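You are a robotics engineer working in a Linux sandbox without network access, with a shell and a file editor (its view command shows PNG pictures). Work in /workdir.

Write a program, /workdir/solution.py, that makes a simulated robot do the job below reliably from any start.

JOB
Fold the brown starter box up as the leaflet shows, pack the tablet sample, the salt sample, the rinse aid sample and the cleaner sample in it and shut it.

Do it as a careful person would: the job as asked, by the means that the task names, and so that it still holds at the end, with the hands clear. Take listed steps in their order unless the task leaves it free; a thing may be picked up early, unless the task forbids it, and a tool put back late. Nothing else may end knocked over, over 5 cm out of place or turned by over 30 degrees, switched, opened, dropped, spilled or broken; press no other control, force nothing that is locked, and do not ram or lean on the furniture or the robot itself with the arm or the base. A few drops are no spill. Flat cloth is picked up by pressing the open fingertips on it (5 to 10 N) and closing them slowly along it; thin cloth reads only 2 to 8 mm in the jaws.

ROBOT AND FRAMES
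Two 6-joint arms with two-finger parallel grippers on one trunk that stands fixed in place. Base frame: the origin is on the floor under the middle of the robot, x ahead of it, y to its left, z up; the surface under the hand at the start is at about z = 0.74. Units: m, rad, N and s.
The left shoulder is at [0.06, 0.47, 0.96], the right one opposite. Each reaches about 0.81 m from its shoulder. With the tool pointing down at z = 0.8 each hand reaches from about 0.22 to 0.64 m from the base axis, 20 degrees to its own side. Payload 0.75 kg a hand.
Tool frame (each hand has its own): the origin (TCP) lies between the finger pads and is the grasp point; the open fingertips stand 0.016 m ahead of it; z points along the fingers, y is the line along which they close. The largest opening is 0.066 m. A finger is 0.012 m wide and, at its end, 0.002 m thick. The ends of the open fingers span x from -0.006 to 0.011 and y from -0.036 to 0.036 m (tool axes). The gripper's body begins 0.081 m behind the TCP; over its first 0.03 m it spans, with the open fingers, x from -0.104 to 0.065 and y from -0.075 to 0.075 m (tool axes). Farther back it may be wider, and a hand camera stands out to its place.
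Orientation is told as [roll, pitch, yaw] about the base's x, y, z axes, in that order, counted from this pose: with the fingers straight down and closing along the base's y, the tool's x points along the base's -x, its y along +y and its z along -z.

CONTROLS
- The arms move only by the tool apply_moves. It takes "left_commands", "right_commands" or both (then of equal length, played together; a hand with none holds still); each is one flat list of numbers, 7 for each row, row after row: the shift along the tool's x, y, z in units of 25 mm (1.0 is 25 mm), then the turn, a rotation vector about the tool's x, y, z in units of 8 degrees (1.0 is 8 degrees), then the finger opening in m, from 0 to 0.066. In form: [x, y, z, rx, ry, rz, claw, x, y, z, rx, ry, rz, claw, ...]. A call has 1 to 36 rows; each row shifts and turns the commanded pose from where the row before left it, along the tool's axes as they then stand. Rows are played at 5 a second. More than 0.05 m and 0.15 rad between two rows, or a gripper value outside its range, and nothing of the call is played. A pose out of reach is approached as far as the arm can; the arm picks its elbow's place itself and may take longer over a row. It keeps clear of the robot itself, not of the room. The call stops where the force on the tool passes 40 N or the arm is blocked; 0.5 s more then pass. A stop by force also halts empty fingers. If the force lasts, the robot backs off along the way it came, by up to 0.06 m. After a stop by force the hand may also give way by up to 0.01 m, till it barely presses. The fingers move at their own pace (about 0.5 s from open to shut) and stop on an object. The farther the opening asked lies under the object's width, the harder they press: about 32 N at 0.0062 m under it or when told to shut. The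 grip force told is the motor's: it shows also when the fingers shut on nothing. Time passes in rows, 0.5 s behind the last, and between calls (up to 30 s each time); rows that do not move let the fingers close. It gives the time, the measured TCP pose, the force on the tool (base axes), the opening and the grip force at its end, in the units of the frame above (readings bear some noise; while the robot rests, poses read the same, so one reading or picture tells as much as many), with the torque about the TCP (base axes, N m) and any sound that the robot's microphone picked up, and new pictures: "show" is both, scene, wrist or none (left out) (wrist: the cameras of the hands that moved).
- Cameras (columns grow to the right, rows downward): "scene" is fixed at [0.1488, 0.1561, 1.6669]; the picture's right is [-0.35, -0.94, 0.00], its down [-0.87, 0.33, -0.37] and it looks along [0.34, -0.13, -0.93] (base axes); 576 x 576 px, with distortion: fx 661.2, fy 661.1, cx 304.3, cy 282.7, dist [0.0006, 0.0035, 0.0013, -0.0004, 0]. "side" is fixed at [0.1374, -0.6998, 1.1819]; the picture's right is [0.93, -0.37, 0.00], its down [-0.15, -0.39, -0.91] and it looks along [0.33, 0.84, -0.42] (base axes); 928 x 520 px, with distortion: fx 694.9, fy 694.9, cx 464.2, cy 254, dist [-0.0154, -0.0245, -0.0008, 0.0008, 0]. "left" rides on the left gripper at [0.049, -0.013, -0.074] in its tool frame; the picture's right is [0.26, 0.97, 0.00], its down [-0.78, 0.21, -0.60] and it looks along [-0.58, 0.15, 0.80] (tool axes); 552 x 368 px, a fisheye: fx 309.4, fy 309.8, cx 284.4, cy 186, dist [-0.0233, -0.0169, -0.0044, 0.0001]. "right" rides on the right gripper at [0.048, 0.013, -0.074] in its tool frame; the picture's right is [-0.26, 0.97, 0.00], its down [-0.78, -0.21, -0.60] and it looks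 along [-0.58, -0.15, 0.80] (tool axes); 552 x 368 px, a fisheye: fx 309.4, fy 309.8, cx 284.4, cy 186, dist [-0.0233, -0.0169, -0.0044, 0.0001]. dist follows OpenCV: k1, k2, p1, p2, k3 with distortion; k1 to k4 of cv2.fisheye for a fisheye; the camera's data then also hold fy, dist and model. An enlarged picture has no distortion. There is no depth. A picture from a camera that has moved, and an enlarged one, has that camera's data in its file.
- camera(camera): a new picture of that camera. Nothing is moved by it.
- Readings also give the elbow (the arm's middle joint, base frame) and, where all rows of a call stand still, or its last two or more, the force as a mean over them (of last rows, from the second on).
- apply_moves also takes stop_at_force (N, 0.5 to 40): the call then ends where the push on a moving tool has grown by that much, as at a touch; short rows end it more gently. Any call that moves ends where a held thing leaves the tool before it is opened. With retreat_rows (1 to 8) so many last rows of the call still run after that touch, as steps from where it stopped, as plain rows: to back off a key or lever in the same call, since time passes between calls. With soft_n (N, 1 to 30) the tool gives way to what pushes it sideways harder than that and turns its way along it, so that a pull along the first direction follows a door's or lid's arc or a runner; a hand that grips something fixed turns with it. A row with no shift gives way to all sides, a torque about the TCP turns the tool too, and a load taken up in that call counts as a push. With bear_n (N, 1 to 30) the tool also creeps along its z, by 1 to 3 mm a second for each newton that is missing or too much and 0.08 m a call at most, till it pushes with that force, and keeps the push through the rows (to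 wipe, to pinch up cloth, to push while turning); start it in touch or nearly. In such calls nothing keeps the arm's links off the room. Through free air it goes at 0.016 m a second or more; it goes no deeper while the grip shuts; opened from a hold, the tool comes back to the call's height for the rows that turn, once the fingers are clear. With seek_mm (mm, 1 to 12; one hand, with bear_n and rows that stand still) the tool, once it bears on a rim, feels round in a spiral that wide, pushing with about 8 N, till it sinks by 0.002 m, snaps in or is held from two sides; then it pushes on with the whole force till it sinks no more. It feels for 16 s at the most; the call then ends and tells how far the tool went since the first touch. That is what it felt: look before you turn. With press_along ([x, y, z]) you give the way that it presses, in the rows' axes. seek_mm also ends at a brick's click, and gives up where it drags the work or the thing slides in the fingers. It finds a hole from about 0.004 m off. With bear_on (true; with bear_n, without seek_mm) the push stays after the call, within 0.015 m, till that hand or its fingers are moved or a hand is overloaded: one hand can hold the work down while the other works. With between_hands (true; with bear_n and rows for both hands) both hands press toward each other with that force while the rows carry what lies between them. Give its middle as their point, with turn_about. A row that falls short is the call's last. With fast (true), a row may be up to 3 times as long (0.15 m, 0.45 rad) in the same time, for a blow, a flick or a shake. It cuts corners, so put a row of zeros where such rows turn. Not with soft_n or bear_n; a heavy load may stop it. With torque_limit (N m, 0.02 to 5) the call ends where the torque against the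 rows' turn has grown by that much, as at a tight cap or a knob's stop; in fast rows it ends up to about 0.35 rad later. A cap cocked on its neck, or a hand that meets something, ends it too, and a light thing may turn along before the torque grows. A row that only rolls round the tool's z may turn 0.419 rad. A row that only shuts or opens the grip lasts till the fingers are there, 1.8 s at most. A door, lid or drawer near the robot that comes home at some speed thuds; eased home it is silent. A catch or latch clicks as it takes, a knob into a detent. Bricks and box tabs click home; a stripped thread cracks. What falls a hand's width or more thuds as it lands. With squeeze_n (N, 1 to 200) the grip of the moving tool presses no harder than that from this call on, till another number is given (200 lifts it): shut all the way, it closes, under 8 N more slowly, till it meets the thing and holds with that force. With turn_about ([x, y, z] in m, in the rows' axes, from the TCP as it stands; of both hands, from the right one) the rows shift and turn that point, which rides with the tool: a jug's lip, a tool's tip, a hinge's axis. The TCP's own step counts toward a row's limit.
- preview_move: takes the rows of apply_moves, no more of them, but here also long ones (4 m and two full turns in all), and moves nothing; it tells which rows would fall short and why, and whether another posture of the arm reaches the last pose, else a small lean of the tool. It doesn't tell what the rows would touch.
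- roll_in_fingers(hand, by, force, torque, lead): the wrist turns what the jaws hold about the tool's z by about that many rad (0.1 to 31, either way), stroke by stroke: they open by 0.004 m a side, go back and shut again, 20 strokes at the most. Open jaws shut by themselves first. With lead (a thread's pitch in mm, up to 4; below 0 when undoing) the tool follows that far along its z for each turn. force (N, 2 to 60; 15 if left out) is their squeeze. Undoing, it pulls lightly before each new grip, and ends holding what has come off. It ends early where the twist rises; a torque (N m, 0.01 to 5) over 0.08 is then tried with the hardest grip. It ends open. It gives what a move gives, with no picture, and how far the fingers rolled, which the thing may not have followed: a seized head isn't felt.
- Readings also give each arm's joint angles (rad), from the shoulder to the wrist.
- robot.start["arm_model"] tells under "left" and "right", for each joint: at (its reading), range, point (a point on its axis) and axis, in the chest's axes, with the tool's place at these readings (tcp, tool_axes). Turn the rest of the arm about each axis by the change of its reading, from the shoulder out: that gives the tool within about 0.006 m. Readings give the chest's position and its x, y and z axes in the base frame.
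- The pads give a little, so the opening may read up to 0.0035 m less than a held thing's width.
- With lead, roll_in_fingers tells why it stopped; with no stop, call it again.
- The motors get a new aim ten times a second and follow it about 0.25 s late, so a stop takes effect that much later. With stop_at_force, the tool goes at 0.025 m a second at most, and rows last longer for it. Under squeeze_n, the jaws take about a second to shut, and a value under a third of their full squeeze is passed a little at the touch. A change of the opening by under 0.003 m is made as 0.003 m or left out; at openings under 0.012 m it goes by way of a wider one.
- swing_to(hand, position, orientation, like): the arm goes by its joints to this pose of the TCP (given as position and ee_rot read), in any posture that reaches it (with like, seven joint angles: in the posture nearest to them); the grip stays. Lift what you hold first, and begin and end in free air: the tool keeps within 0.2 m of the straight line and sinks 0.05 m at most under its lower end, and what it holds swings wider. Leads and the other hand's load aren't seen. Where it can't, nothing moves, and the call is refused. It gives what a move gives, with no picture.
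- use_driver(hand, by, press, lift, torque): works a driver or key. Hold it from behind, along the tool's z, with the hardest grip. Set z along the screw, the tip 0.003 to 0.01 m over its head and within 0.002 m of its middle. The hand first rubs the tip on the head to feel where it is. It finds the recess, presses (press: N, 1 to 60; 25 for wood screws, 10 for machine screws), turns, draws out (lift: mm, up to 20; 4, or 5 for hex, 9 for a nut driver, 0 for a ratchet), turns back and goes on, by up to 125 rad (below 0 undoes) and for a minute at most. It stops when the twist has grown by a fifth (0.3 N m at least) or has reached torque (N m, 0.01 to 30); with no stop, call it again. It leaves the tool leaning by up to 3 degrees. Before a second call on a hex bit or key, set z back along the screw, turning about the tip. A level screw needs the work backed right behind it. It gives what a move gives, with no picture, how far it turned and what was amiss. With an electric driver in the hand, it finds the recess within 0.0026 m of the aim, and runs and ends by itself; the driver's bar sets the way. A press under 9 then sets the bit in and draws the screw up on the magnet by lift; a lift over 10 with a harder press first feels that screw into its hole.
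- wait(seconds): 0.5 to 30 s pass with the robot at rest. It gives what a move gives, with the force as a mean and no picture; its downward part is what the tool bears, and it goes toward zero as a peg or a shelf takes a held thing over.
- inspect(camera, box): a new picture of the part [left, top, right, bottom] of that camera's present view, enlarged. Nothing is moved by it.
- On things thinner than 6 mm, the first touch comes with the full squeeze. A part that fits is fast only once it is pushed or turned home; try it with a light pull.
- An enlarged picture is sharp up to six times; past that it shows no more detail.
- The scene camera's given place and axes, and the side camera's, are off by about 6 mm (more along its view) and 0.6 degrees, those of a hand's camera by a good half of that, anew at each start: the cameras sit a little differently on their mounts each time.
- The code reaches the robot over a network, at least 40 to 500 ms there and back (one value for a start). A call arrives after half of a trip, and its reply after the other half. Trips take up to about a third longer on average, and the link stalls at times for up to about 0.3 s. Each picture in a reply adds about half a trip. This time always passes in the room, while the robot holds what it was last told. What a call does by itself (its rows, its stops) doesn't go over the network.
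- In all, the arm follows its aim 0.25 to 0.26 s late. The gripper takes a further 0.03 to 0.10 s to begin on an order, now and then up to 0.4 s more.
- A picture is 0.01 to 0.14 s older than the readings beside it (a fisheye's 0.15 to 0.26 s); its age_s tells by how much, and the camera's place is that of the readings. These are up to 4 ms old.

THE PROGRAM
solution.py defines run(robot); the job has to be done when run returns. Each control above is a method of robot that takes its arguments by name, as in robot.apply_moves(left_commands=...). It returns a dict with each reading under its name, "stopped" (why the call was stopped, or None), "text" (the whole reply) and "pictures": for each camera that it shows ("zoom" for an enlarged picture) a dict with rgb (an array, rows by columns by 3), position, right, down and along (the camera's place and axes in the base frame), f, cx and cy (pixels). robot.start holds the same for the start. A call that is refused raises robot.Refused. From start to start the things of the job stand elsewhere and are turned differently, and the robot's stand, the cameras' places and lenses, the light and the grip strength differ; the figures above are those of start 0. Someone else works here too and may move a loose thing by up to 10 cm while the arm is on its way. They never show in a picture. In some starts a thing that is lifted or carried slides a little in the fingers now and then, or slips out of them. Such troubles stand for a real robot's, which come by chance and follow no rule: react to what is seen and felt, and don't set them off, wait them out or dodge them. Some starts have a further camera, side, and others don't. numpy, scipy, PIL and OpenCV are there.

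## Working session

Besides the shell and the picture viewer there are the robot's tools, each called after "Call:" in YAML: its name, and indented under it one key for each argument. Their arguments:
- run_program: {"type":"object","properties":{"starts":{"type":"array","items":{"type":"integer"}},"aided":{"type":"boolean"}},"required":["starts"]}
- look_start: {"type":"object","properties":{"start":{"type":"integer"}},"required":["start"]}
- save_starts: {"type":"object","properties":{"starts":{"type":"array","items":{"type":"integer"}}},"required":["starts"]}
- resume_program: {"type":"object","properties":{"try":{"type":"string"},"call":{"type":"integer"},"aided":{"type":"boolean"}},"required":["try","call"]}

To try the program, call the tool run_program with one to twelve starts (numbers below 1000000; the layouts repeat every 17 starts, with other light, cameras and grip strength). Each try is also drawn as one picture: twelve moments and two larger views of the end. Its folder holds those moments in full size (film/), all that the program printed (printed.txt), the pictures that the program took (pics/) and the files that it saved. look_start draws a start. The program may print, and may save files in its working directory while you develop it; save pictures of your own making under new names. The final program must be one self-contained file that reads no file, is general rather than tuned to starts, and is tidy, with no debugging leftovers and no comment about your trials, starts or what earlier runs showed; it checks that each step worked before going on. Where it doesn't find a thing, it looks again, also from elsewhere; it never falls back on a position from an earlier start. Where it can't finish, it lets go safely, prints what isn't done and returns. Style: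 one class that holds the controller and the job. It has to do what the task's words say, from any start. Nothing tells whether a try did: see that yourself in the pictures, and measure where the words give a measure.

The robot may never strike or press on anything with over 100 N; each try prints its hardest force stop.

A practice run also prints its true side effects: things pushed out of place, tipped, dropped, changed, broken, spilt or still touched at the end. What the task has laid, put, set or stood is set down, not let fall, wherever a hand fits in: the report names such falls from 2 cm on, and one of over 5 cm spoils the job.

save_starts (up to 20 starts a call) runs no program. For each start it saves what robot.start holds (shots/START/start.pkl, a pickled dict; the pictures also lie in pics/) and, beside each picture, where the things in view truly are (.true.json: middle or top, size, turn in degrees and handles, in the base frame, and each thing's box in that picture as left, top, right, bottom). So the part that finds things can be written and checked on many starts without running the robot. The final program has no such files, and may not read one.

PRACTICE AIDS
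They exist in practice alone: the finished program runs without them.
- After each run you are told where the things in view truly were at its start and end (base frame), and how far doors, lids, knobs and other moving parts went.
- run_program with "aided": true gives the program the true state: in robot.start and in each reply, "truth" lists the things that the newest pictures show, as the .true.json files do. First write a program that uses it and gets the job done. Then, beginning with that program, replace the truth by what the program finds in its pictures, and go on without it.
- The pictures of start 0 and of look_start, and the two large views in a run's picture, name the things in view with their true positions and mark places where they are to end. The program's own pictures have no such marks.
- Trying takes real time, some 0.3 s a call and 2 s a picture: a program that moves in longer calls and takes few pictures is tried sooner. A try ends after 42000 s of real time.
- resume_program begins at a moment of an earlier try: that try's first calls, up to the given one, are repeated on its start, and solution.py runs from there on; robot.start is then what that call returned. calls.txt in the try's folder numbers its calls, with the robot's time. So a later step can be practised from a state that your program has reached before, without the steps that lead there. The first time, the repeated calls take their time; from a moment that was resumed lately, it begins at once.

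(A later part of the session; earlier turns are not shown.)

Call:
run_program:
  starts: [43,44,48,35,36,37,40,42,45,47]
  aided: true

```text
start 43: the program ran to its end; ended at 1904 s after 1099 calls; force stops 0; side effects: none; picture: runs/116_start43/film.png
truly, at the start (base frame, m): brown starter box middle [0.445, 0.059, 0.741], turned 27.0 degrees; tablet sample middle [0.657, 0.218, 0.749], turned 3.0 degrees; brown starter box inside top [0.444, 0.061, 0.743], turned 27.0 degrees; salt sample middle [0.657, 0.123, 0.749], turned 34.0 degrees; rinse aid sample middle [0.592, -0.12, 0.749], turned -135.0 degrees; cleaner sample middle [0.677, -0.156, 0.749], turned -76.0 degrees; brown starter box lid middle [0.362, 0.223, 0.741], turned to -0.0 degrees (shut 90.0, open 0.0); brown starter box back wall middle [0.402, 0.144, 0.741], turned to -0.0 degrees (shut 90.0, open 0.0); brown starter box right lid wing middle [0.454, 0.272, 0.741], turned to 0.0 degrees (shut 90.0, open 0.0); brown starter box right back ear middle [0.504, 0.194, 0.741], turned to 0.0 degrees (shut 90.0, open 0.0); brown starter box lid flap middle [0.325, 0.299, 0.741], turned to 0.0 degrees (shut 90.0, open 0.0); brown starter box left lid wing middle [0.268, 0.179, 0.741], turned to 0.0 degrees (shut 90.0, open 0.0); brass hose adapter middle [0.408, 0.362, 0.759], turned -90.0 degrees; brown starter box left back ear middle [0.301, 0.092, 0.741], turned to 0.0 degrees (shut 90.0, open 0.0); brown starter box right side middle [0.547, 0.111, 0.741], turned to 0.0 degrees (shut 90.0, open 0.0); blue coil middle [0.496, 0.379, 0.755], turned -83.0 degrees
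truly, at the end (base frame, m): brown starter box middle [0.386, -0.058, 0.741], turned -1.0 degrees; tablet sample middle [0.356, -0.075, 0.752], turned -91.0 degrees; brown starter box inside top [0.386, -0.056, 0.743], turned -1.0 degrees; salt sample middle [0.416, -0.077, 0.752], turned -92.0 degrees; rinse aid sample middle [0.351, -0.023, 0.752], turned -3.0 degrees; cleaner sample middle [0.417, -0.024, 0.752], turned 180.0 degrees; yellow strainer middle [0.398, 0.425, 0.75], turned -90.0 degrees; brass hose adapter middle [0.408, 0.362, 0.759], turned -90.0 degrees; green flow restrictor middle [0.403, 0.48, 0.746], turned -90.0 degrees; bamboo tray middle [0.473, -0.413, 0.751], turned -90.0 degrees; orange coil middle [0.496, 0.461, 0.755], turned -95.0 degrees; blue coil middle [0.496, 0.379, 0.755], turned -83.0 degrees; inlet valve body middle [0.502, 0.59, 0.765], turned -90.0 degrees; black yoke middle [0.583, 0.42, 0.75], turned -86.0 degrees; brown starter box wall top middle [0.385, -0.127, 0.787], turned to 80.2 degrees (shut 90.0, open 0.0); brown starter box left front ear middle [0.322, -0.126, 0.765], turned to 89.6 degrees (shut 90.0, open 0.0)
truly, parts that move: brown starter box lid turns from 90 (shut) to 0 (open) degrees: -0 at the start, -0.8 to 91.3 on the way, 91.3 at the end; brown starter box back wall turns from 90 (shut) to 0 (open) degrees: -0 at the start, -3.3 to 90.6 on the way, 87.1 at the end; brown starter box right lid wing turns from 90 (shut) to 0 (open) degrees: 0 at the start, 0 to 172 on the way, 101.6 at the end; brown starter box right back ear turns from 90 (shut) to 0 (open) degrees: 0 at the start, -36 to 140 on the way, 89.3 at the end; brown starter box lid flap turns from 90 (shut) to 0 (open) degrees: 0 at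 the start, 0 to 109.4 on the way, 88 at the end; brown starter box left lid wing turns from 90 (shut) to 0 (open) degrees: 0 at the start, 0 to 157.7 on the way, 90.5 at the end; brown starter box left back ear turns from 90 (shut) to 0 (open) degrees: 0 at the start, -66.5 to 138.1 on the way, 89.3 at the end; brown starter box right side turns from 90 (shut) to 0 (open) degrees: 0 at the start, 0 to 148.6 on the way, 89 at the end

start 44: the program ran to its end; ended at 2045 s after 1198 calls; force stops 0; side effects: none; picture: runs/116_start44/film.png
truly, at the start (base frame, m): brown starter box middle [0.415, 0.012, 0.741], turned -174.0 degrees; tablet sample middle [0.655, 0.252, 0.749], turned -73.0 degrees; brown starter box inside top [0.415, 0.01, 0.743], turned -174.0 degrees; salt sample middle [0.629, 0.135, 0.749], turned -91.0 degrees; rinse aid sample middle [0.673, -0.157, 0.749], turned -172.0 degrees; cleaner sample middle [0.729, -0.252, 0.749], turned 52.0 degrees; steel plunger middle [0.483, 0.688, 0.765], turned -90.0 degrees; plunger block middle [0.483, 0.71, 0.748], turned -90.0 degrees; brown starter box right lid wing middle [0.332, -0.184, 0.741], turned to 0.0 degrees (shut 90.0, open 0.0); brown starter box right back ear middle [0.312, -0.094, 0.741], turned to 0.0 degrees (shut 90.0, open 0.0); inlet valve body middle [0.502, 0.54, 0.765], turned -90.0 degrees; brown starter box lid middle [0.435, -0.17, 0.741], turned to -0.0 degrees (shut 90.0, open 0.0); brown starter box back wall middle [0.425, -0.082, 0.741], turned to -0.0 degrees (shut 90.0, open 0.0); brown starter box right side middle [0.301, -0.001, 0.741], turned to 0.0 degrees (shut 90.0, open 0.0); brown starter box lid flap middle [0.445, -0.254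, 0.741], turned to 0.0 degrees (shut 90.0, open 0.0); green flow restrictor middle [0.403, 0.43, 0.746], turned -90.0 degrees
truly, at the end (base frame, m): brown starter box middle [0.389, 0.044, 0.741], turned 179.0 degrees; tablet sample middle [0.655, 0.252, 0.749], turned -73.0 degrees; brown starter box inside top [0.389, 0.043, 0.743], turned 179.0 degrees; salt sample middle [0.629, 0.135, 0.749], turned -91.0 degrees; rinse aid sample middle [0.422, 0.009, 0.752], turned 178.0 degrees; cleaner sample middle [0.776, -0.211, 0.749], turned 49.0 degrees; yellow strainer middle [0.398, 0.375, 0.75], turned -90.0 degrees; green flow restrictor middle [0.403, 0.43, 0.746], turned -90.0 degrees; brass hose adapter middle [0.408, 0.312, 0.759], turned -90.0 degrees; bamboo tray middle [0.473, -0.463, 0.751], turned -90.0 degrees; orange coil middle [0.496, 0.411, 0.755], turned -95.0 degrees; blue coil middle [0.496, 0.329, 0.755], turned -83.0 degrees; brown starter box lid flap middle [0.386, -0.213, 0.758], turned to 63.9 degrees (shut 90.0, open 0.0); inlet valve body middle [0.502, 0.54, 0.765], turned -90.0 degrees; brown starter box right lid wing middle [0.301, -0.141, 0.758], turned to 95.0 degrees (shut 90.0, open 0.0); black yoke middle [0.583, 0.37, 0.75], turned -86.0 degrees
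truly, parts that move: brown starter box right lid wing turns from 90 (shut) to 0 (open) degrees: 0 at the start, 0 to 159.7 on the way, 95 at the end; brown starter box right back ear turns from 90 (shut) to 0 (open) degrees: 0 at the start, -56.2 to 141.1 on the way, 82 at the end; brown starter box lid turns from 90 (shut) to 0 (open) degrees: -0 at the start, -0.1 to 2.5 on the way, 0 at the end; brown starter box back wall turns from 90 (shut) to 0 (open) degrees: -0 at the start, -2.8 to 12.2 on the way, -0 at the end; brown starter box right side turns from 90 (shut) to 0 (open) degrees: 0 at the start, 0 to 153.8 on the way, 89.5 at the end; brown starter box lid flap turns from 90 (shut) to 0 (open) degrees: 0 at the start, 0 to 111.3 on the way, 63.9 at the end; brown starter box front wall turns from 90 (shut) to 0 (open) degrees: -0 at the start, -0 to 90.6 on the way, 89.5 at the end; brown starter box left side turns from 90 (shut) to 0 (open) degrees: 0 at the start, 0 to 144.2 on the way, 90.7 at the end
EXC

start 48: the program ran to its end; ended at 1975 s after 1087 calls; force stops 0; side effects: none; picture: runs/116_start48/film.png
truly, at the start (base frame, m): brown starter box middle [0.456, 0.046, 0.741], turned 144.0 degrees; tablet sample middle [0.689, 0.316, 0.749], turned -30.0 degrees; brown starter box inside top [0.455, 0.045, 0.743], turned 144.0 degrees; salt sample middle [0.629, 0.231, 0.749], turned 173.0 degrees; rinse aid sample middle [0.51, -0.207, 0.749], turned 83.0 degrees; cleaner sample middle [0.64, -0.136, 0.749], turned 103.0 degrees; brown starter box lid middle [0.349, -0.103, 0.741], turned to -0.0 degrees (shut 90.0, open 0.0); brown starter box back wall middle [0.401, -0.03, 0.741], turned to -0.0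 degrees (shut 90.0, open 0.0); brown starter box right lid wing middle [0.263, -0.044, 0.741], turned to 0.0 degrees (shut 90.0, open 0.0); brown starter box lid flap middle [0.3, -0.171, 0.741], turned to 0.0 degrees (shut 90.0, open 0.0); brown starter box left lid wing middle [0.432, -0.166, 0.741], turned to 0.0 degrees (shut 90.0, open 0.0); brown starter box right side middle [0.364, 0.113, 0.741], turned to 0.0 degrees (shut 90.0, open 0.0); brown starter box right back ear middle [0.309, 0.037, 0.741], turned to 0.0 degrees (shut 90.0, open 0.0); brown starter box right front ear middle [0.42, 0.191, 0.741], turned to -0.0 degrees (shut 90.0, open 0.0); brown starter box left back ear middle [0.494, -0.096, 0.741], turned to 0.0 degrees (shut 90.0, open 0.0); brown starter box left side middle [0.549, -0.021, 0.741], turned to 0.0 degrees (shut 90.0, open 0.0)
truly, at the end (base frame, m): brown starter box middle [0.393, 0.059, 0.741], turned 180.0 degrees; tablet sample middle [0.424, 0.082, 0.752], turned -91.0 degrees; brown starter box inside top [0.393, 0.058, 0.743], turned 180.0 degrees; salt sample middle [0.359, 0.081, 0.752], turned 89.0 degrees; rinse aid sample middle [0.425, 0.021, 0.752], turned 1.0 degrees; cleaner sample middle [0.358, 0.023, 0.752], turned 0.0 degrees; yellow strainer middle [0.398, 0.425, 0.75], turned -90.0 degrees; brass hose adapter middle [0.408, 0.362, 0.759], turned -90.0 degrees; bamboo tray middle [0.473, -0.413, 0.751], turned -90.0 degrees; orange coil middle [0.496, 0.461, 0.755], turned -95.0 degrees; blue coil middle [0.496, 0.379, 0.755], turned -83.0 degrees; inlet valve body middle [0.502, 0.59, 0.765], turned -90.0 degrees; black yoke middle [0.583, 0.42, 0.75], turned -86.0 degrees; brown starter box wall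 top middle [0.394, 0.128, 0.787], turned to 81.4 degrees (shut 90.0, open 0.0); brown starter box right front ear middle [0.33, 0.128, 0.764], turned to 89.6 degrees (shut 90.0, open 0.0); brown starter box front wall middle [0.394, 0.131, 0.764], turned to 89.4 degrees (shut 90.0, open 0.0)
truly, parts that move: brown starter box lid turns from 90 (shut) to 0 (open) degrees: -0 at the start, -1.2 to 92 on the way, 92 at the end; brown starter box back wall turns from 90 (shut) to 0 (open) degrees: -0 at the start, -0.6 to 90.6 on the way, 87.2 at the end; brown starter box right lid wing turns from 90 (shut) to 0 (open) degrees: 0 at the start, -0.1 to 156.5 on the way, 91.8 at the end; brown starter box lid flap turns from 90 (shut) to 0 (open) degrees: 0 at the start, 0 to 112.3 on the way, 87.4 at the end; brown starter box left lid wing turns from 90 (shut) to 0 (open) degrees: 0 at the start, 0 to 172 on the way, 102 at the end; brown starter box right side turns from 90 (shut) to 0 (open) degrees: 0 at the start, 0 to 153.9 on the way, 89 at the end; brown starter box right back ear turns from 90 (shut) to 0 (open) degrees: 0 at the start, -56.3 to 143 on the way, 89.3 at the end; brown starter box right front ear turns from 90 (shut) to 0 (open) degrees: -0 at the start, -56.3 to 134.6 on the way, 89.6 at the end

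start 35: the program ran to its end; ended at 1972 s after 1198 calls; force stops 0; side effects: none; picture: runs/116_start35/film.png
truly, at the start (base frame, m): brown starter box middle [0.405, 0.105, 0.741], turned 176.0 degrees; tablet sample middle [0.585, 0.256, 0.749], turned -92.0 degrees; brown starter box inside top [0.404, 0.104, 0.743], turned 176.0 degrees; salt sample middle [0.627, 0.126, 0.749], turned -14.0 degrees; rinse aid sample middle [0.592, -0.025, 0.749], turned 100.0 degrees; cleaner sample middle [0.61, -0.139, 0.749], turned -23.0 degrees; brown starter box right lid wing middle [0.287, -0.073, 0.741], turned to 0.0 degrees (shut 90.0, open 0.0); brown starter box lid middle [0.391, -0.078, 0.741], turned to 0.0 degrees (shut 90.0, open 0.0); brown starter box lid flap middle [0.385, -0.162, 0.741], turned to 0.0 degrees (shut 90.0, open 0.0); brown starter box front wall middle [0.411, 0.199, 0.741], turned to -0.0 degrees (shut 90.0, open 0.0); brown starter box wall top middle [0.413, 0.225, 0.741], turned to -0.0 degrees (shut 90.0, open 0.0); brown starter box right front ear middle [0.298, 0.21, 0.741], turned to -0.0 degrees (shut 90.0, open 0.0); brown starter box back wall middle [0.398, 0.011, 0.741], turned to -0.0 degrees (shut 90.0, open 0.0); brown starter box inner wall middle [0.415, 0.25, 0.741], turned to 0.0 degrees (shut 90.0, open 0.0); brown starter box right back ear middle [0.284, 0.02, 0.741], turned to 0.0 degrees (shut 90.0, open 0.0); brown starter box right side middle [0.291, 0.114, 0.741], turned to 0.0 degrees (shut 90.0, open 0.0)
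truly, at the end (base frame, m): brown starter box middle [0.383, 0.064, 0.741], turned 179.0 degrees; tablet sample middle [0.417, 0.086, 0.752], turned -90.0 degrees; brown starter box inside top [0.383, 0.062, 0.743], turned 179.0 degrees; salt sample middle [0.351, 0.088, 0.752], turned -89.0 degrees; rinse aid sample middle [0.416, 0.026, 0.752], turned -1.0 degrees; cleaner sample middle [0.349, 0.029, 0.752], turned -1.0 degrees; yellow strainer middle [0.348, 0.425, 0.75], turned -90.0 degrees; brass hose adapter middle [0.358, 0.362, 0.759], turned -90.0 degrees; green flow restrictor middle [0.353, 0.48, 0.746], turned -90.0 degrees; bamboo tray middle [0.423, -0.413, 0.751], turned -90.0 degrees; orange coil middle [0.446, 0.461, 0.755], turned -95.0 degrees; blue coil middle [0.446, 0.379, 0.755], turned -83.0 degrees; inlet valve body middle [0.452, 0.59, 0.765], turned -90.0 degrees; black yoke middle [0.533, 0.42, 0.75], turned -86.0 degrees; brown starter box wall top middle [0.384, 0.132, 0.787], turned to 82.6 degrees (shut 90.0, open 0.0); brown starter box right front ear middle [0.321, 0.133, 0.764], turned to 89.6 degrees (shut 90.0, open 0.0)
truly, parts that move: brown starter box right lid wing turns from 90 (shut) to 0 (open) degrees: 0 at the start, 0 to 160.1 on the way, 93 at the end; brown starter box lid turns from 90 (shut) to 0 (open) degrees: 0 at the start, -1.5 to 93.5 on the way, 93.5 at the end; brown starter box lid flap turns from 90 (shut) to 0 (open) degrees: 0 at the start, 0 to 113.1 on the way, 86.2 at the end; brown starter box front wall turns from 90 (shut) to 0 (open) degrees: -0 at the start, -0 to 91 on the way, 89.4 at the end; brown starter box wall top turns from 90 (shut) to 0 (open) degrees: -0 at the start, -0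 to 97.7 on the way, 82.6 at the end; brown starter box right front ear turns from 90 (shut) to 0 (open) degrees: -0 at the start, -67.1 to 125.5 on the way, 89.6 at the end; brown starter box back wall turns from 90 (shut) to 0 (open) degrees: -0 at the start, -1.4 to 90.6 on the way, 87.3 at the end; brown starter box inner wall turns from 90 (shut) to 0 (open) degrees: 0 at the start, 0 to 106.6 on the way, 96.4 at the end

start 36: the program ran to its end; ended at 1894 s after 1093 calls; force stops 0; side effects: none; picture: runs/116_start36/film.png
truly, at the start (base frame, m): brown starter box middle [0.418, -0.124, 0.741], turned -179.0 degrees; tablet sample middle [0.667, 0.157, 0.749], turned -34.0 degrees; brown starter box inside top [0.418, -0.126, 0.743], turned -179.0 degrees; salt sample middle [0.63, -0.095, 0.749], turned -176.0 degrees; rinse aid sample middle [0.554, 0.07, 0.749], turned 153.0 degrees; cleaner sample middle [0.67, -0.219, 0.749], turned 61.0 degrees; steel plunger middle [0.433, 0.588, 0.765], turned -90.0 degrees; plunger block middle [0.433, 0.61, 0.748], turned -90.0 degrees; brown starter box right side middle [0.304, -0.126, 0.741], turned to 0.0 degrees (shut 90.0, open 0.0); brown starter box right back ear middle [0.305, -0.22, 0.741], turned to 0.0 degrees (shut 90.0, open 0.0); brown starter box back wall middle [0.419, -0.218, 0.741], turned to -0.0 degrees (shut 90.0, open 0.0); brown starter box right front ear middle [0.302, -0.029, 0.741], turned to -0.0 degrees (shut 90.0, open 0.0); inlet valve body middle [0.452, 0.44, 0.765], turned -90.0 degrees; brown starter box right lid wing middle [0.317, -0.312, 0.741], turned to 0.0 degrees (shut 90.0, open 0.0); brown starter box front wall middle [0.416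, -0.03, 0.741], turned to -0.0 degrees (shut 90.0, open 0.0); brown starter box lid middle [0.421, -0.307, 0.741], turned to 0.0 degrees (shut 90.0, open 0.0)
truly, at the end (base frame, m): brown starter box middle [0.383, 0.057, 0.741], turned -179.0 degrees; tablet sample middle [0.412, 0.076, 0.752], turned -90.0 degrees; brown starter box inside top [0.383, 0.055, 0.743], turned -179.0 degrees; salt sample middle [0.353, 0.075, 0.752], turned -92.0 degrees; rinse aid sample middle [0.417, 0.019, 0.752], turned -179.0 degrees; cleaner sample middle [0.347, 0.021, 0.752], turned 1.0 degrees; green flow restrictor middle [0.353, 0.33, 0.746], turned -90.0 degrees; inlet valve body middle [0.452, 0.44, 0.765], turned -90.0 degrees; yellow strainer middle [0.348, 0.275, 0.75], turned -90.0 degrees; orange coil middle [0.445, 0.311, 0.755], turned -95.0 degrees; bamboo tray middle [0.423, -0.563, 0.751], turned -90.0 degrees; steel plunger middle [0.433, 0.588, 0.765], turned -90.0 degrees; brass hose adapter middle [0.358, 0.212, 0.759], turned -90.0 degrees; plunger block middle [0.433, 0.61, 0.748], turned -90.0 degrees; blue coil middle [0.445, 0.229, 0.755], turned -83.0 degrees; black yoke middle [0.533, 0.27, 0.75], turned -86.0 degrees
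truly, parts that move: brown starter box right side turns from 90 (shut) to 0 (open) degrees: 0 at the start, 0 to 150 on the way, 89 at the end; brown starter box right back ear turns from 90 (shut) to 0 (open) degrees: 0 at the start, -42.1 to 136.5 on the way, 89.3 at the end; brown starter box back wall turns from 90 (shut) to 0 (open) degrees: -0 at the start, -3.4 to 90.6 on the way, 87.2 at the end; brown starter box right front ear turns from 90 (shut) to 0 (open) degrees: -0 at the start, -42.1 to 133.9 on the way, 89.6 at the end; brown starter box right lid wing turns from 90 (shut) to 0 (open) degrees: 0 at the start, 0 to 154.9 on the way, 90.5 at the end; brown starter box front wall turns from 90 (shut) to 0 (open) degrees: -0 at the start, -0 to 90.7 on the way, 89.4 at the end; brown starter box lid turns from 90 (shut) to 0 (open) degrees: 0 at the start, -1.6 to 91.8 on the way, 91.8 at the end; brown starter box lid flap turns from 90 (shut) to 0 (open) degrees: 0 at the start, 0 to 108.4 on the way, 87.6 at the end

start 37: the program ran to its end; ended at 2251 s after 1207 calls; force stops 0; side effects: none; picture: runs/116_start37/film.png
truly, at the start (base frame, m): brown starter box middle [0.395, -0.025, 0.741], turned 179.0 degrees; tablet sample middle [0.606, -0.083, 0.749], turned 175.0 degrees; brown starter box inside top [0.395, -0.026, 0.743], turned 179.0 degrees; salt sample middle [0.604, 0.042, 0.749], turned -166.0 degrees; rinse aid sample middle [0.677, -0.167, 0.749], turned -104.0 degrees; cleaner sample middle [0.595, -0.258, 0.749], turned 136.0 degrees; brown starter box front wall middle [0.396, 0.07, 0.741], turned to -0.0 degrees (shut 90.0, open 0.0); brown starter box wall top middle [0.396, 0.096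, 0.741], turned to -0.0 degrees (shut 90.0, open 0.0); brown starter box right front ear middle [0.282, 0.074, 0.741], turned to -0.0 degrees (shut 90.0, open 0.0); brown starter box inner wall middle [0.397, 0.121, 0.741], turned to 0.0 degrees (shut 90.0, open 0.0); brass hose adapter middle [0.358, 0.212, 0.759], turned -90.0 degrees; brown starter box right side middle [0.28, -0.023, 0.741], turned to 0.0 degrees (shut 90.0, open 0.0); brown starter box left front ear middle [0.51, 0.071, 0.741], turned to -0.0 degrees (shut 90.0, open 0.0); blue coil middle [0.446, 0.229, 0.755], turned -83.0 degrees; yellow strainer middle [0.348, 0.275, 0.75], turned -90.0 degrees; brown starter box left side middle [0.509, -0.026, 0.741], turned to 0.0 degrees (shut 90.0, open 0.0)
truly, at the end (base frame, m): brown starter box middle [0.384, 0.058, 0.741], turned 180.0 degrees; tablet sample middle [0.416, 0.077, 0.752], turned -92.0 degrees; brown starter box inside top [0.384, 0.056, 0.743], turned 180.0 degrees; salt sample middle [0.352, 0.081, 0.752], turned 89.0 degrees; rinse aid sample middle [0.418, 0.02, 0.752], turned 179.0 degrees; cleaner sample middle [0.348, 0.023, 0.752], turned 180.0 degrees; green flow restrictor middle [0.353, 0.33, 0.746], turned -90.0 degrees; inlet valve body middle [0.452, 0.44, 0.765], turned -90.0 degrees; yellow strainer middle [0.348, 0.275, 0.75], turned -90.0 degrees; orange coil middle [0.446, 0.311, 0.755], turned -95.0 degrees; bamboo tray middle [0.423, -0.563, 0.751], turned -90.0 degrees; steel plunger middle [0.433, 0.588, 0.765], turned -90.0 degrees; brass hose adapter middle [0.358, 0.212, 0.759], turned -90.0 degrees; plunger block middle [0.433, 0.61, 0.748], turned -90.0 degrees; blue coil middle [0.446, 0.229, 0.755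], turned -83.0 degrees; black yoke middle [0.533, 0.27, 0.75], turned -86.0 degrees
truly, parts that move: brown starter box front wall turns from 90 (shut) to 0 (open) degrees: -0 at the start, -0 to 90.7 on the way, 89.4 at the end; brown starter box wall top turns from 90 (shut) to 0 (open) degrees: -0 at the start, -0 to 97.8 on the way, 80.5 at the end; brown starter box right front ear turns from 90 (shut) to 0 (open) degrees: -0 at the start, -32 to 135 on the way, 89.6 at the end; brown starter box inner wall turns from 90 (shut) to 0 (open) degrees: 0 at the start, -1.4 to 111.2 on the way, 98.4 at the end; brown starter box right side turns from 90 (shut) to 0 (open) degrees: 0 at the start, 0 to 147.5 on the way, 89 at the end; brown starter box left front ear turns from 90 (shut) to 0 (open) degrees: -0 at the start, -26.9 to 133.2 on the way, 89.6 at the end; brown starter box left side turns from 90 (shut) to 0 (open) degrees: 0 at the start, 0 to 145.8 on the way, 89 at the end; brown starter box right back ear turns from 90 (shut) to 0 (open) degrees: 0 at the start, -31.9 to 138.6 on the way, 89.4 at the end

start 40: the program ran to its end; ended at 1849 s after 1115 calls; force stops 0; side effects: none; picture: runs/116_start40/film.png
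truly, at the start (base frame, m): brown starter box middle [0.399, 0.09, 0.741], turned 160.0 degrees; tablet sample middle [0.622, 0.137, 0.749], turned 44.0 degrees; brown starter box inside top [0.399, 0.089, 0.743], turned 160.0 degrees; salt sample middle [0.639, 0.243, 0.749], turned -158.0 degrees; rinse aid sample middle [0.593, -0.091, 0.749], turned 31.0 degrees; cleaner sample middle [0.556, -0.172, 0.749], turned 140.0 degrees; brown starter box lid middle [0.335, -0.082, 0.741], turned to -0.0 degrees (shut 90.0, open 0.0); brown starter box lid flap middle [0.306, -0.161, 0.741], turned to 0.0 degrees (shut 90.0, open 0.0); brown starter box left lid wing middle [0.432, -0.12, 0.741], turned to 0.0 degrees (shut 90.0, open 0.0); brown starter box right side middle [0.292, 0.13, 0.741], turned to 0.0 degrees (shut 90.0, open 0.0); brown starter box back wall middle [0.366, 0.002, 0.741], turned to -0.0 degrees (shut 90.0, open 0.0); brown starter box right lid wing middle [0.237, -0.048, 0.741], turned to 0.0 degrees (shut 90.0, open 0.0); brown starter box right front ear middle [0.326, 0.221, 0.741], turned to -0.0 degrees (shut 90.0, open 0.0); brown starter box right back ear middle [0.26, 0.042, 0.741], turned to 0.0 degrees (shut 90.0, open 0.0); brown starter box front wall middle [0.432, 0.179, 0.741], turned to -0.0 degrees (shut 90.0, open 0.0); brown starter box left back ear middle [0.473, -0.037, 0.741], turned to 0.0 degrees (shut 90.0, open 0.0)
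truly, at the end (base frame, m): brown starter box middle [0.393, 0.062, 0.741], turned -179.0 degrees; tablet sample middle [0.425, 0.086, 0.752], turned -89.0 degrees; brown starter box inside top [0.393, 0.06, 0.743], turned -179.0 degrees; salt sample middle [0.361, 0.084, 0.752], turned 92.0 degrees; rinse aid sample middle [0.425, 0.024, 0.752], turned 1.0 degrees; cleaner sample middle [0.36, 0.025, 0.752], turned -179.0 degrees; green flow restrictor middle [0.353, 0.43, 0.746], turned -90.0 degrees; yellow strainer middle [0.348, 0.375, 0.75], turned -90.0 degrees; brass hose adapter middle [0.358, 0.312, 0.759], turned -90.0 degrees; bamboo tray middle [0.423, -0.463, 0.751], turned -90.0 degrees; orange coil middle [0.446, 0.411, 0.755], turned -95.0 degrees; blue coil middle [0.446, 0.329, 0.755], turned -83.0 degrees; inlet valve body middle [0.452, 0.54, 0.765], turned -90.0 degrees; black yoke middle [0.533, 0.37, 0.75], turned -86.0 degrees; brown starter box wall top middle [0.391, 0.13, 0.787], turned to 80.5 degrees (shut 90.0, open 0.0); brown starter box right front ear middle [0.328, 0.129, 0.765], turned to 89.6 degrees (shut 90.0, open 0.0)
truly, parts that move: brown starter box lid turns from 90 (shut) to 0 (open) degrees: -0 at the start, -2.1 to 90.7 on the way, 90.7 at the end; brown starter box lid flap turns from 90 (shut) to 0 (open) degrees: 0 at the start, 0 to 112.4 on the way, 88.4 at the end; brown starter box left lid wing turns from 90 (shut) to 0 (open) degrees: 0 at the start, 0 to 172 on the way, 102 at the end; brown starter box right side turns from 90 (shut) to 0 (open) degrees: 0 at the start, 0 to 157.6 on the way, 88.8 at the end; brown starter box back wall turns from 90 (shut) to 0 (open) degrees: -0 at the start, -1.2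 to 90.6 on the way, 87.1 at the end; brown starter box right lid wing turns from 90 (shut) to 0 (open) degrees: 0 at the start, 0 to 157.5 on the way, 92.7 at the end; brown starter box right front ear turns from 90 (shut) to 0 (open) degrees: -0 at the start, -68.5 to 134.1 on the way, 89.6 at the end; brown starter box right back ear turns from 90 (shut) to 0 (open) degrees: 0 at the start, -68.5 to 138.6 on the way, 89.3 at the end

start 42: the program ran to its end; ended at 2175 s after 1248 calls; force stops 0; side effects: none; picture: runs/116_start42/film.png
truly, at the start (base frame, m): brown starter box middle [0.368, -0.008, 0.741], turned -156.0 degrees; tablet sample middle [0.673, -0.125, 0.749], turned 150.0 degrees; brown starter box inside top [0.368, -0.01, 0.743], turned -156.0 degrees; salt sample middle [0.525, 0.195, 0.749], turned 36.0 degrees; rinse aid sample middle [0.59, -0.015, 0.749], turned -23.0 degrees; cleaner sample middle [0.63, -0.212, 0.749], turned -139.0 degrees; brown starter box wall top middle [0.319, 0.102, 0.741], turned to -0.0 degrees (shut 90.0, open 0.0); brown starter box right back ear middle [0.301, -0.14, 0.741], turned to 0.0 degrees (shut 90.0, open 0.0); brown starter box inner wall middle [0.309, 0.125, 0.741], turned to 0.0 degrees (shut 90.0, open 0.0); brown starter box front wall middle [0.329, 0.078, 0.741], turned to -0.0 degrees (shut 90.0, open 0.0); brown starter box right front ear middle [0.224, 0.034, 0.741], turned to -0.0 degrees (shut 90.0, open 0.0); brown starter box right lid wing middle [0.348, -0.22, 0.741], turned to 0.0 degrees (shut 90.0, open 0.0); brown starter box back wall middle [0.406, -0.094, 0.741], turned to -0.0 degrees (shut 90.0, open 0.0); brown starter box right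 side middle [0.263, -0.054, 0.741], turned to 0.0 degrees (shut 90.0, open 0.0); brown starter box lid middle [0.442, -0.176, 0.741], turned to 0.0 degrees (shut 90.0, open 0.0); brown starter box left front ear middle [0.433, 0.127, 0.741], turned to -0.0 degrees (shut 90.0, open 0.0)
truly, at the end (base frame, m): brown starter box middle [0.392, 0.054, 0.741], turned 179.0 degrees; tablet sample middle [0.424, 0.075, 0.752], turned -90.0 degrees; brown starter box inside top [0.392, 0.052, 0.743], turned 179.0 degrees; salt sample middle [0.362, 0.077, 0.752], turned 90.0 degrees; rinse aid sample middle [0.423, 0.017, 0.752], turned -1.0 degrees; cleaner sample middle [0.357, 0.02, 0.752], turned 179.0 degrees; green flow restrictor middle [0.353, 0.43, 0.746], turned -90.0 degrees; yellow strainer middle [0.348, 0.375, 0.75], turned -90.0 degrees; brass hose adapter middle [0.358, 0.312, 0.759], turned -90.0 degrees; bamboo tray middle [0.423, -0.463, 0.751], turned -90.0 degrees; orange coil middle [0.446, 0.411, 0.755], turned -95.0 degrees; blue coil middle [0.446, 0.329, 0.755], turned -83.0 degrees; inlet valve body middle [0.452, 0.54, 0.765], turned -90.0 degrees; black yoke middle [0.533, 0.37, 0.75], turned -86.0 degrees; steel plunger middle [0.433, 0.688, 0.765], turned -90.0 degrees; brown starter box wall top middle [0.392, 0.122, 0.787], turned to 81.8 degrees (shut 90.0, open 0.0)
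truly, parts that move: brown starter box wall top turns from 90 (shut) to 0 (open) degrees: -0 at the start, -0 to 97.9 on the way, 81.8 at the end; brown starter box right back ear turns from 90 (shut) to 0 (open) degrees: 0 at the start, -65.7 to 136.2 on the way, 89.3 at the end; brown starter box inner wall turns from 90 (shut) to 0 (open) degrees: 0 at the start, -1.4 to 110 on the way, 97.2 at the end; brown starter box front wall turns from 90 (shut) to 0 (open) degrees: -0 at the start, -0 to 90.7 on the way, 89.4 at the end; brown starter box right front ear turns from 90 (shut) to 0 (open) degrees: -0 at the start, -65.7 to 131.5 on the way, 89.6 at the end; brown starter box right lid wing turns from 90 (shut) to 0 (open) degrees: 0 at the start, 0 to 155.8 on the way, 91.4 at the end; brown starter box back wall turns from 90 (shut) to 0 (open) degrees: -0 at the start, -2.7 to 90.6 on the way, 87.2 at the end; brown starter box right side turns from 90 (shut) to 0 (open) degrees: 0 at the start, 0 to 156.7 on the way, 89.1 at the end

start 45: the program ran to its end; ended at 1930 s after 1167 calls; force stops 0; side effects: none; picture: runs/116_start45/film.png
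truly, at the start (base frame, m): brown starter box middle [0.367, -0.141, 0.741], turned 170.0 degrees; tablet sample middle [0.529, 0.119, 0.749], turned -55.0 degrees; brown starter box inside top [0.367, -0.143, 0.743], turned 170.0 degrees; salt sample middle [0.55, 0.016, 0.749], turned 83.0 degrees; rinse aid sample middle [0.602, -0.072, 0.749], turned -34.0 degrees; cleaner sample middle [0.555, -0.207, 0.749], turned 42.0 degrees; brown starter box inner wall middle [0.392, 0.002, 0.741], turned to 0.0 degrees (shut 90.0, open 0.0); brown starter box left lid wing middle [0.437, -0.343, 0.741], turned to 0.0 degrees (shut 90.0, open 0.0); brown starter box lid middle [0.335, -0.322, 0.741], turned to 0.0 degrees (shut 90.0, open 0.0); brown starter box left back ear middle [0.463, -0.253, 0.741], turned to 0.0 degrees (shut 90.0, open 0.0); brown starter box wall top middle [0.388, -0.023, 0.741], turned to 0.0 degrees (shut 90.0, open 0.0); brown starter box back wall middle [0.351, -0.234, 0.741], turned to -0.0 degrees (shut 90.0, open 0.0); brass hose adapter middle [0.358, 0.212, 0.759], turned -90.0 degrees; brown starter box front wall middle [0.383, -0.049, 0.741], turned to -0.0 degrees (shut 90.0, open 0.0); brown starter box right front ear middle [0.271, -0.026, 0.741], turned to -0.0 degrees (shut 90.0, open 0.0); brown starter box lid flap middle [0.321, -0.405, 0.741], turned to 0.0 degrees (shut 90.0, open 0.0)
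truly, at the end (base frame, m): brown starter box middle [0.399, 0.058, 0.741], turned -180.0 degrees; tablet sample middle [0.427, 0.08, 0.752], turned -90.0 degrees; brown starter box inside top [0.399, 0.057, 0.743], turned -180.0 degrees; salt sample middle [0.367, 0.08, 0.752], turned 91.0 degrees; rinse aid sample middle [0.43, 0.021, 0.752], turned 0.0 degrees; cleaner sample middle [0.363, 0.024, 0.752], turned 0.0 degrees; green flow restrictor middle [0.353, 0.33, 0.746], turned -90.0 degrees; inlet valve body middle [0.452, 0.44, 0.765], turned -90.0 degrees; yellow strainer middle [0.348, 0.275, 0.75], turned -90.0 degrees; orange coil middle [0.446, 0.311, 0.755], turned -95.0 degrees; bamboo tray middle [0.423, -0.563, 0.751], turned -90.0 degrees; steel plunger middle [0.433, 0.588, 0.765], turned -90.0 degrees; brass hose adapter middle [0.358, 0.212, 0.759], turned -90.0 degrees; plunger block middle [0.433, 0.61, 0.748], turned -90.0 degrees; blue coil middle [0.446, 0.229, 0.755], turned -83.0 degrees; black yoke middle [0.533, 0.27, 0.75], turned -86.0 degrees
truly, parts that move: brown starter box inner wall turns from 90 (shut) to 0 (open) degrees: 0 at the start, -1.4 to 109.4 on the way, 98.4 at the end; brown starter box left lid wing turns from 90 (shut) to 0 (open) degrees: 0 at the start, 0 to 170.3 on the way, 100.8 at the end; brown starter box lid turns from 90 (shut) to 0 (open) degrees: 0 at the start, -0.4 to 93.5 on the way, 93.5 at the end; brown starter box left back ear turns from 90 (shut) to 0 (open) degrees: 0 at the start, -30.4 to 138.7 on the way, 89.4 at the end; brown starter box wall top turns from 90 (shut) to 0 (open) degrees: 0 at the start, 0 to 97.6 on the way, 80.6 at the end; brown starter box back wall turns from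 90 (shut) to 0 (open) degrees: -0 at the start, -3.2 to 90.6 on the way, 87.3 at the end; brown starter box front wall turns from 90 (shut) to 0 (open) degrees: -0 at the start, -0 to 90.7 on the way, 89.4 at the end; brown starter box right front ear turns from 90 (shut) to 0 (open) degrees: -0 at the start, -29 to 132.7 on the way, 89.6 at the end

start 47: the program ran to its end; ended at 2007 s after 1113 calls; force stops 0; side effects: none; picture: runs/116_start47/film.png
truly, at the start (base frame, m): brown starter box middle [0.407, -0.02, 0.741], turned 153.0 degrees; tablet sample middle [0.592, 0.169, 0.749], turned -118.0 degrees; brown starter box inside top [0.407, -0.021, 0.743], turned 153.0 degrees; salt sample middle [0.6, -0.082, 0.749], turned 4.0 degrees; rinse aid sample middle [0.615, -0.185, 0.749], turned 9.0 degrees; cleaner sample middle [0.632, -0.266, 0.749], turned 26.0 degrees; brown starter box left lid wing middle [0.416, -0.233, 0.741], turned to 0.0 degrees (shut 90.0, open 0.0); brown starter box lid flap middle [0.286, -0.258, 0.741], turned to 0.0 degrees (shut 90.0, open 0.0); brown starter box lid middle [0.324, -0.183, 0.741], turned to -0.0 degrees (shut 90.0, open 0.0); brown starter box left back ear middle [0.466, -0.155, 0.741], turned to 0.0 degrees (shut 90.0, open 0.0); brown starter box right front ear middle [0.35, 0.118, 0.741], turned to -0.0 degrees (shut 90.0, open 0.0); brass hose adapter middle [0.358, 0.212, 0.759], turned -90.0 degrees; brown starter box right side middle [0.306, 0.032, 0.741], turned to 0.0 degrees (shut 90.0, open 0.0); brown starter box back wall middle [0.365, -0.104, 0.741], turned to -0.0 degrees (shut 90.0, open 0.0); brown starter box front wall middle [0.45, 0.064, 0.741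], turned to -0.0 degrees (shut 90.0, open 0.0); brown starter box wall top middle [0.462, 0.087, 0.741], turned to -0.0 degrees (shut 90.0, open 0.0)
truly, at the end (base frame, m): brown starter box middle [0.393, 0.064, 0.741], turned -179.0 degrees; tablet sample middle [0.422, 0.086, 0.752], turned -90.0 degrees; brown starter box inside top [0.393, 0.062, 0.743], turned -179.0 degrees; salt sample middle [0.362, 0.082, 0.752], turned 89.0 degrees; rinse aid sample middle [0.428, 0.028, 0.752], turned 1.0 degrees; cleaner sample middle [0.363, 0.027, 0.752], turned 2.0 degrees; green flow restrictor middle [0.353, 0.33, 0.746], turned -90.0 degrees; inlet valve body middle [0.452, 0.44, 0.765], turned -90.0 degrees; yellow strainer middle [0.348, 0.275, 0.75], turned -90.0 degrees; bamboo tray middle [0.423, -0.563, 0.751], turned -90.0 degrees; orange coil middle [0.446, 0.311, 0.755], turned -95.0 degrees; steel plunger middle [0.433, 0.588, 0.765], turned -90.0 degrees; brass hose adapter middle [0.358, 0.212, 0.759], turned -90.0 degrees; plunger block middle [0.433, 0.61, 0.748], turned -90.0 degrees; blue coil middle [0.446, 0.229, 0.755], turned -83.0 degrees; black yoke middle [0.533, 0.27, 0.75], turned -86.0 degrees
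truly, parts that move: brown starter box left lid wing turns from 90 (shut) to 0 (open) degrees: 0 at the start, -1.5 to 172 on the way, 102.5 at the end; brown starter box lid flap turns from 90 (shut) to 0 (open) degrees: 0 at the start, 0 to 111.4 on the way, 87.4 at the end; brown starter box lid turns from 90 (shut) to 0 (open) degrees: -0 at the start, -4.6 to 92 on the way, 92 at the end; brown starter box left back ear turns from 90 (shut) to 0 (open) degrees: 0 at the start, -29 to 143.1 on the way, 89.4 at the end; brown starter box right front ear turns from 90 (shut) to 0 (open) degrees: -0 at the start, -33.8 to 133.6 on the way, 89.6 at the end; brown starter box right side turns from 90 (shut) to 0 (open) degrees: 0 at the start, 0 to 148 on the way, 89 at the end; brown starter box back wall turns from 90 (shut) to 0 (open) degrees: -0 at the start, -2.5 to 90.6 on the way, 87.2 at the end; brown starter box front wall turns from 90 (shut) to 0 (open) degrees: -0 at the start, -0 to 90.6 on the way, 89.4 at the end
```

```bash
cd /workdir && python3 dev/brief.py 10
```

```text
116_start35 0cal 1d 2pry:side+7 3pry:side+14 4d 5F:side+118 ERR(side++25ear+-9rear++36) 6d 7d 8T:side- 9T:side-16(l42[0,21,0,0]) 10F:side-87 11d 12E:ear-76 13E:rear-81 14d a0.73/0.79 15E:ear+73(l24) 16E:rear+79 17d 18pry:front17,top4,side+80 a0.75/0.84 19F:front50 STOP(left) STOP(left) click 20ROLL:front90,top80,inner99,side+89,side-90 21d 22T:wing+17 23F:wing+94 24d 25T:wing-16 26F:wing-104 27d 28T:flap18 29F:flap65 30pull:rin(l47) 31P:rin 32P:cle(r32[0,0,7,0]l18) 33P:cle 34P:tab 35P:sal(l23[0,0,5,0]l27[0,0,5,0]) 36raise_back:back30,flap60(l25) 37shut_lid:back88,lid91,flap86,wing-92 a0.71/0.73 DONE
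116_start36 0cal 1d 2pry:side+12(l15[0,0,1,0]) 3d 4F:side+87 5d 6T:side-14 7F:side-88 8E:ear-77 9E:rear-81 10d 11E:ear+78 STOP(left) 12E:rear+80 13pry:top4 14pry:front14,top11 15F:front48 STOP(left) STOP(left) click 16ROLL:front88,top80,inner99,side-90 17d 18T:wing+17 19F:wing+91 20d 21T:wing-15 22F:wing-104 23d 24T:flap18 25F:flap62 26P:rin 27P:cle(r25[0,0,5,0]l18) 28P:cle 29pull:tab(l35[0,0,9,0]l31[0,0,9,0]) 30P:tab 31P:sal(r22[0,0,4,0]) 32raise_back:back29(l23) a0.75/0.82 33shut_lid:back88,lid100,flap86,wing-92 ERR(lid+8) a0.65/0.75 DONE
116_start37 0cal 1d 2pry:side+8 3pry:side+15 4d 5F:side+87 6d 7T:side-14 8F:side-87 9E:ear-77 10E:rear-81 11d STOP(left) 12E:ear+73 13d STOP(left) 14E:rear+80 15d 16pry 17pry:front17,top8 18F:front49 STOP(left) STOP(left) 19ROLL:front52,top62,inner57,side+87,side-88 ERR(top+5ear++13ear-+12) click 20ROLL:front90,top80,inner99,side-92 21d 22T:wing+18 23F:wing+94 24d 25T:wing-16 26F:wing-103 27d 28T:flap20 29F:flap64 30pull:rin(r90r90) 31P:rin 32P:cle 33P:tab 34pull:sal(l33[0,0,10,0]r60) 35P:sal 36raise_back:back28,lid13(l26) a0.65/0.82 37shut_lid:back86,lid102,flap86,wing-92 ERR(lid+10) a0.71/0.74 DONE
116_start40 0cal 1d 2d 3pry:side+8 4pry:side+14 5d 6F:side+92 7d 8T:side-14 9F:side-86 10d 11E:ear-77 12d 13E:rear-83 14d 15E:ear+78 STOP(left) 16E:rear+81 17pry:front15,top7 18F:front48 click 19ROLL:front89,top80,inner99,side-90 20d 21T:wing+18 22F:wing+93 23d 24T:wing-16 25F:wing-104 26d 27T:flap19 28F:flap65 29P:rin 30P:cle 31pull:tab(l33[0,0,10,0]) 32P:tab 33P:sal 34raise_back:back30(l25) a0.73/0.79 35shut_lid:back87,lid101,flap86,side+93,wing-92 ERR(lid+11) a0.70/0.79 DONE
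116_start42 0cal 1d 2d 3pry:side+7 4pry:side+14 5d 6F:side+92 7d 8T:side-13 9F:side-87 10E:ear-76 11E:rear-82 12d 13E:ear+77 14E:rear+79 15d 16pry:top5 17pry:front16,top11 18F:front47 19ROLL:front52,top53,inner63,side+89,side-87 ERR(inner+9ear-+4) click 20ROLL:front88,top80,inner99 21d 22T:wing+18 23F:wing+91 24d 25T:wing-15 26F:wing-103 27d 28T:flap19 29F:flap65 30pull:rin(l39r21[0,0,2,0]) 31P:rin 32P:cle 33pull:tab(l32[0,0,9,0]r16) 34P:tab 35P:sal 36raise_back:back28(l26) 37shut_lid:back88,lid101,flap86,wing-92 ERR(lid+9) a0.63/0.82 DONE
116_start43 0cal 1d 2d 3d 4d 5pry:side-12(l53) 6d 7F:side-92 8d 9T:side+14 10F:side+89 11E:ear+75 12E:rear+81 13d 14E:ear-80 STOP(left) 15E:rear-75 16pry:front16 17F:front50 STOP(left) STOP(left) click 18ROLL:front88,top80,inner99,side+91,side-89 19d 20T:wing-17 21F:wing-92 22d 23T:wing+15 24F:wing+104 25d 26T:flap17 27F:flap65 28P:rin 29pull:cle 30P:cle 31P:tab 32pull:sal(r31[0,0,9,0]) 33P:sal reach 34raise_back:back27,lid5,wing-89(r25) a0.49/0.84 35shut_lid:back89,lid97,flap86,wing+92 ERR(lid+6) a0.65/0.73 DONE
116_start44 0cal 1d 2pry:side+6 3pry:side+14 4d 5F:side+90 6d 7T:side-15 8F:side-86 9d 10E:ear-77 11E:rear-81 12d STOP(left) 13E:ear+78 14E:rear+81(r22) 15d 16pry 17pry:top25 18F:front4 19pry:front8,top29 20F:front14 21pry 22F:front37 STOP(left) click 23ROLL:front88,top80,inner99,side+89,side-90 24d 25T:wing+18 26F:wing+94 27d 28T:wing-15 29F:wing-104 30d 31T:flap17 32F:flap65 33P:rin PRINT packing the cleaner sample: the cleaner sample is no longer where it was 34pull:cle(r80r80l19r82r17) reach 35pull:cle(l19) reach 36pull:cle(l19) reach 37pull:cle(l19) reach 38pull:cle(l18) reach 39pull:cle(l18) PRINT packing the cleaner sample: there is no room to take the cleaner sample 40P:cle(l19) PRINT packing the cleaner sample: there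 is no room to take the cleaner sample 41P:cle(l18) PRINT packing the cleaner sample: there is no room to take the cleaner sample 42P:cle(l19) PRINT packing the cleaner sample: there is no room to take the cleaner sample 43P:cle(l18) PRINT packing the cleaner sample: there is no room to take the cleaner sample 44P:cle(l19) PRINT packing the cleaner sample: there is no room to take the cleaner sample 45P:cle(l19) PRINT packing the cleaner sample: there is no room to take the cleaner sample 46P:cle(l19) PRINT packing the cleaner sample: there is no room to take the cleaner sample 47P:cle(l19) UNFINISHED
116_start45 0cal 1d 2pry:side+13(l27[0,0,8,0]) 3d 4F:side+86 5d 6T:side-14 7F:side-88(l21[0,0,5,0]) 8E:ear-77 9E:rear-80 10d 11E:ear+77 STOP(left) 12E:rear+78 13d 14pry 15pry:front15,top7 16F:front48 STOP(left) STOP(left) click 17ROLL:front89,top80,inner99,side+88,side-90 18d 19T:wing+17 20F:wing+89 21F:wing+100 22d 23T:wing-15 24F:wing-103 25d 26T:flap18 27F:flap61 28pull:rin 29P:rin 30P:cle 31P:tab 32pull:sal(l15[0,0,3,0]l32[0,0,9,0]l17r30) 33P:sal 34raise_back:back28(l25) a0.45/0.83 35shut_lid:back87,lid104,flap86,wing+92,wing-92 ERR(lid+10) a0.72/0.75 DONE
116_start47 0cal 1d 2d 3pry:side+8 4pry:side+14 5d 6F:side+86 7d 8T:side-15 9F:side-88 10E:ear-75 11E:rear-82 12d 13E:ear+78 14E:rear+80 15d 16pry:top6 17pry:front16,top11 18F:front47 click 19ROLL:front89,top80,inner99,side+89,side-93 20d 21T:wing+18 22F:wing+91 23d 24T:wing-15 25F:wing-104 26d 27T:flap19 28F:flap64 29P:rin 30P:cle 31P:tab 32P:sal(r16[0,0,3,0]) 33raise_back:back31(l26) a0.72/0.79 34shut_lid:back86,lid103,flap86,wing+92,wing-92 ERR(lid+11) a0.68/0.75 DONE
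116_start48 0cal 1d 2d 3pry:side+11 4F:side+90 5d 6T:side-14 a0.73/0.88 7F:side-88 8E:ear-76 9E:rear-81 10d 11E:ear+79 12E:rear+73 13d 14pry:top3 15pry:front16,top11 16F:front47 STOP(left) STOP(left) click 17ROLL:front89,top80,inner99,side+89,side-91 18d 19T:wing+16 20F:wing+92 21d 22T:wing-14 23F:wing-104 24d 25T:flap11 ERR(flap-5) 26F:flap66 27P:rin 28pull:cle(l19) 29P:cle 30P:tab 31P:sal 32raise_back:back26,lid12(l26) a0.74/0.79 33shut_lid:back88,lid98,flap86,wing-92 ERR(lid+6) a0.56/0.75 DONE
```

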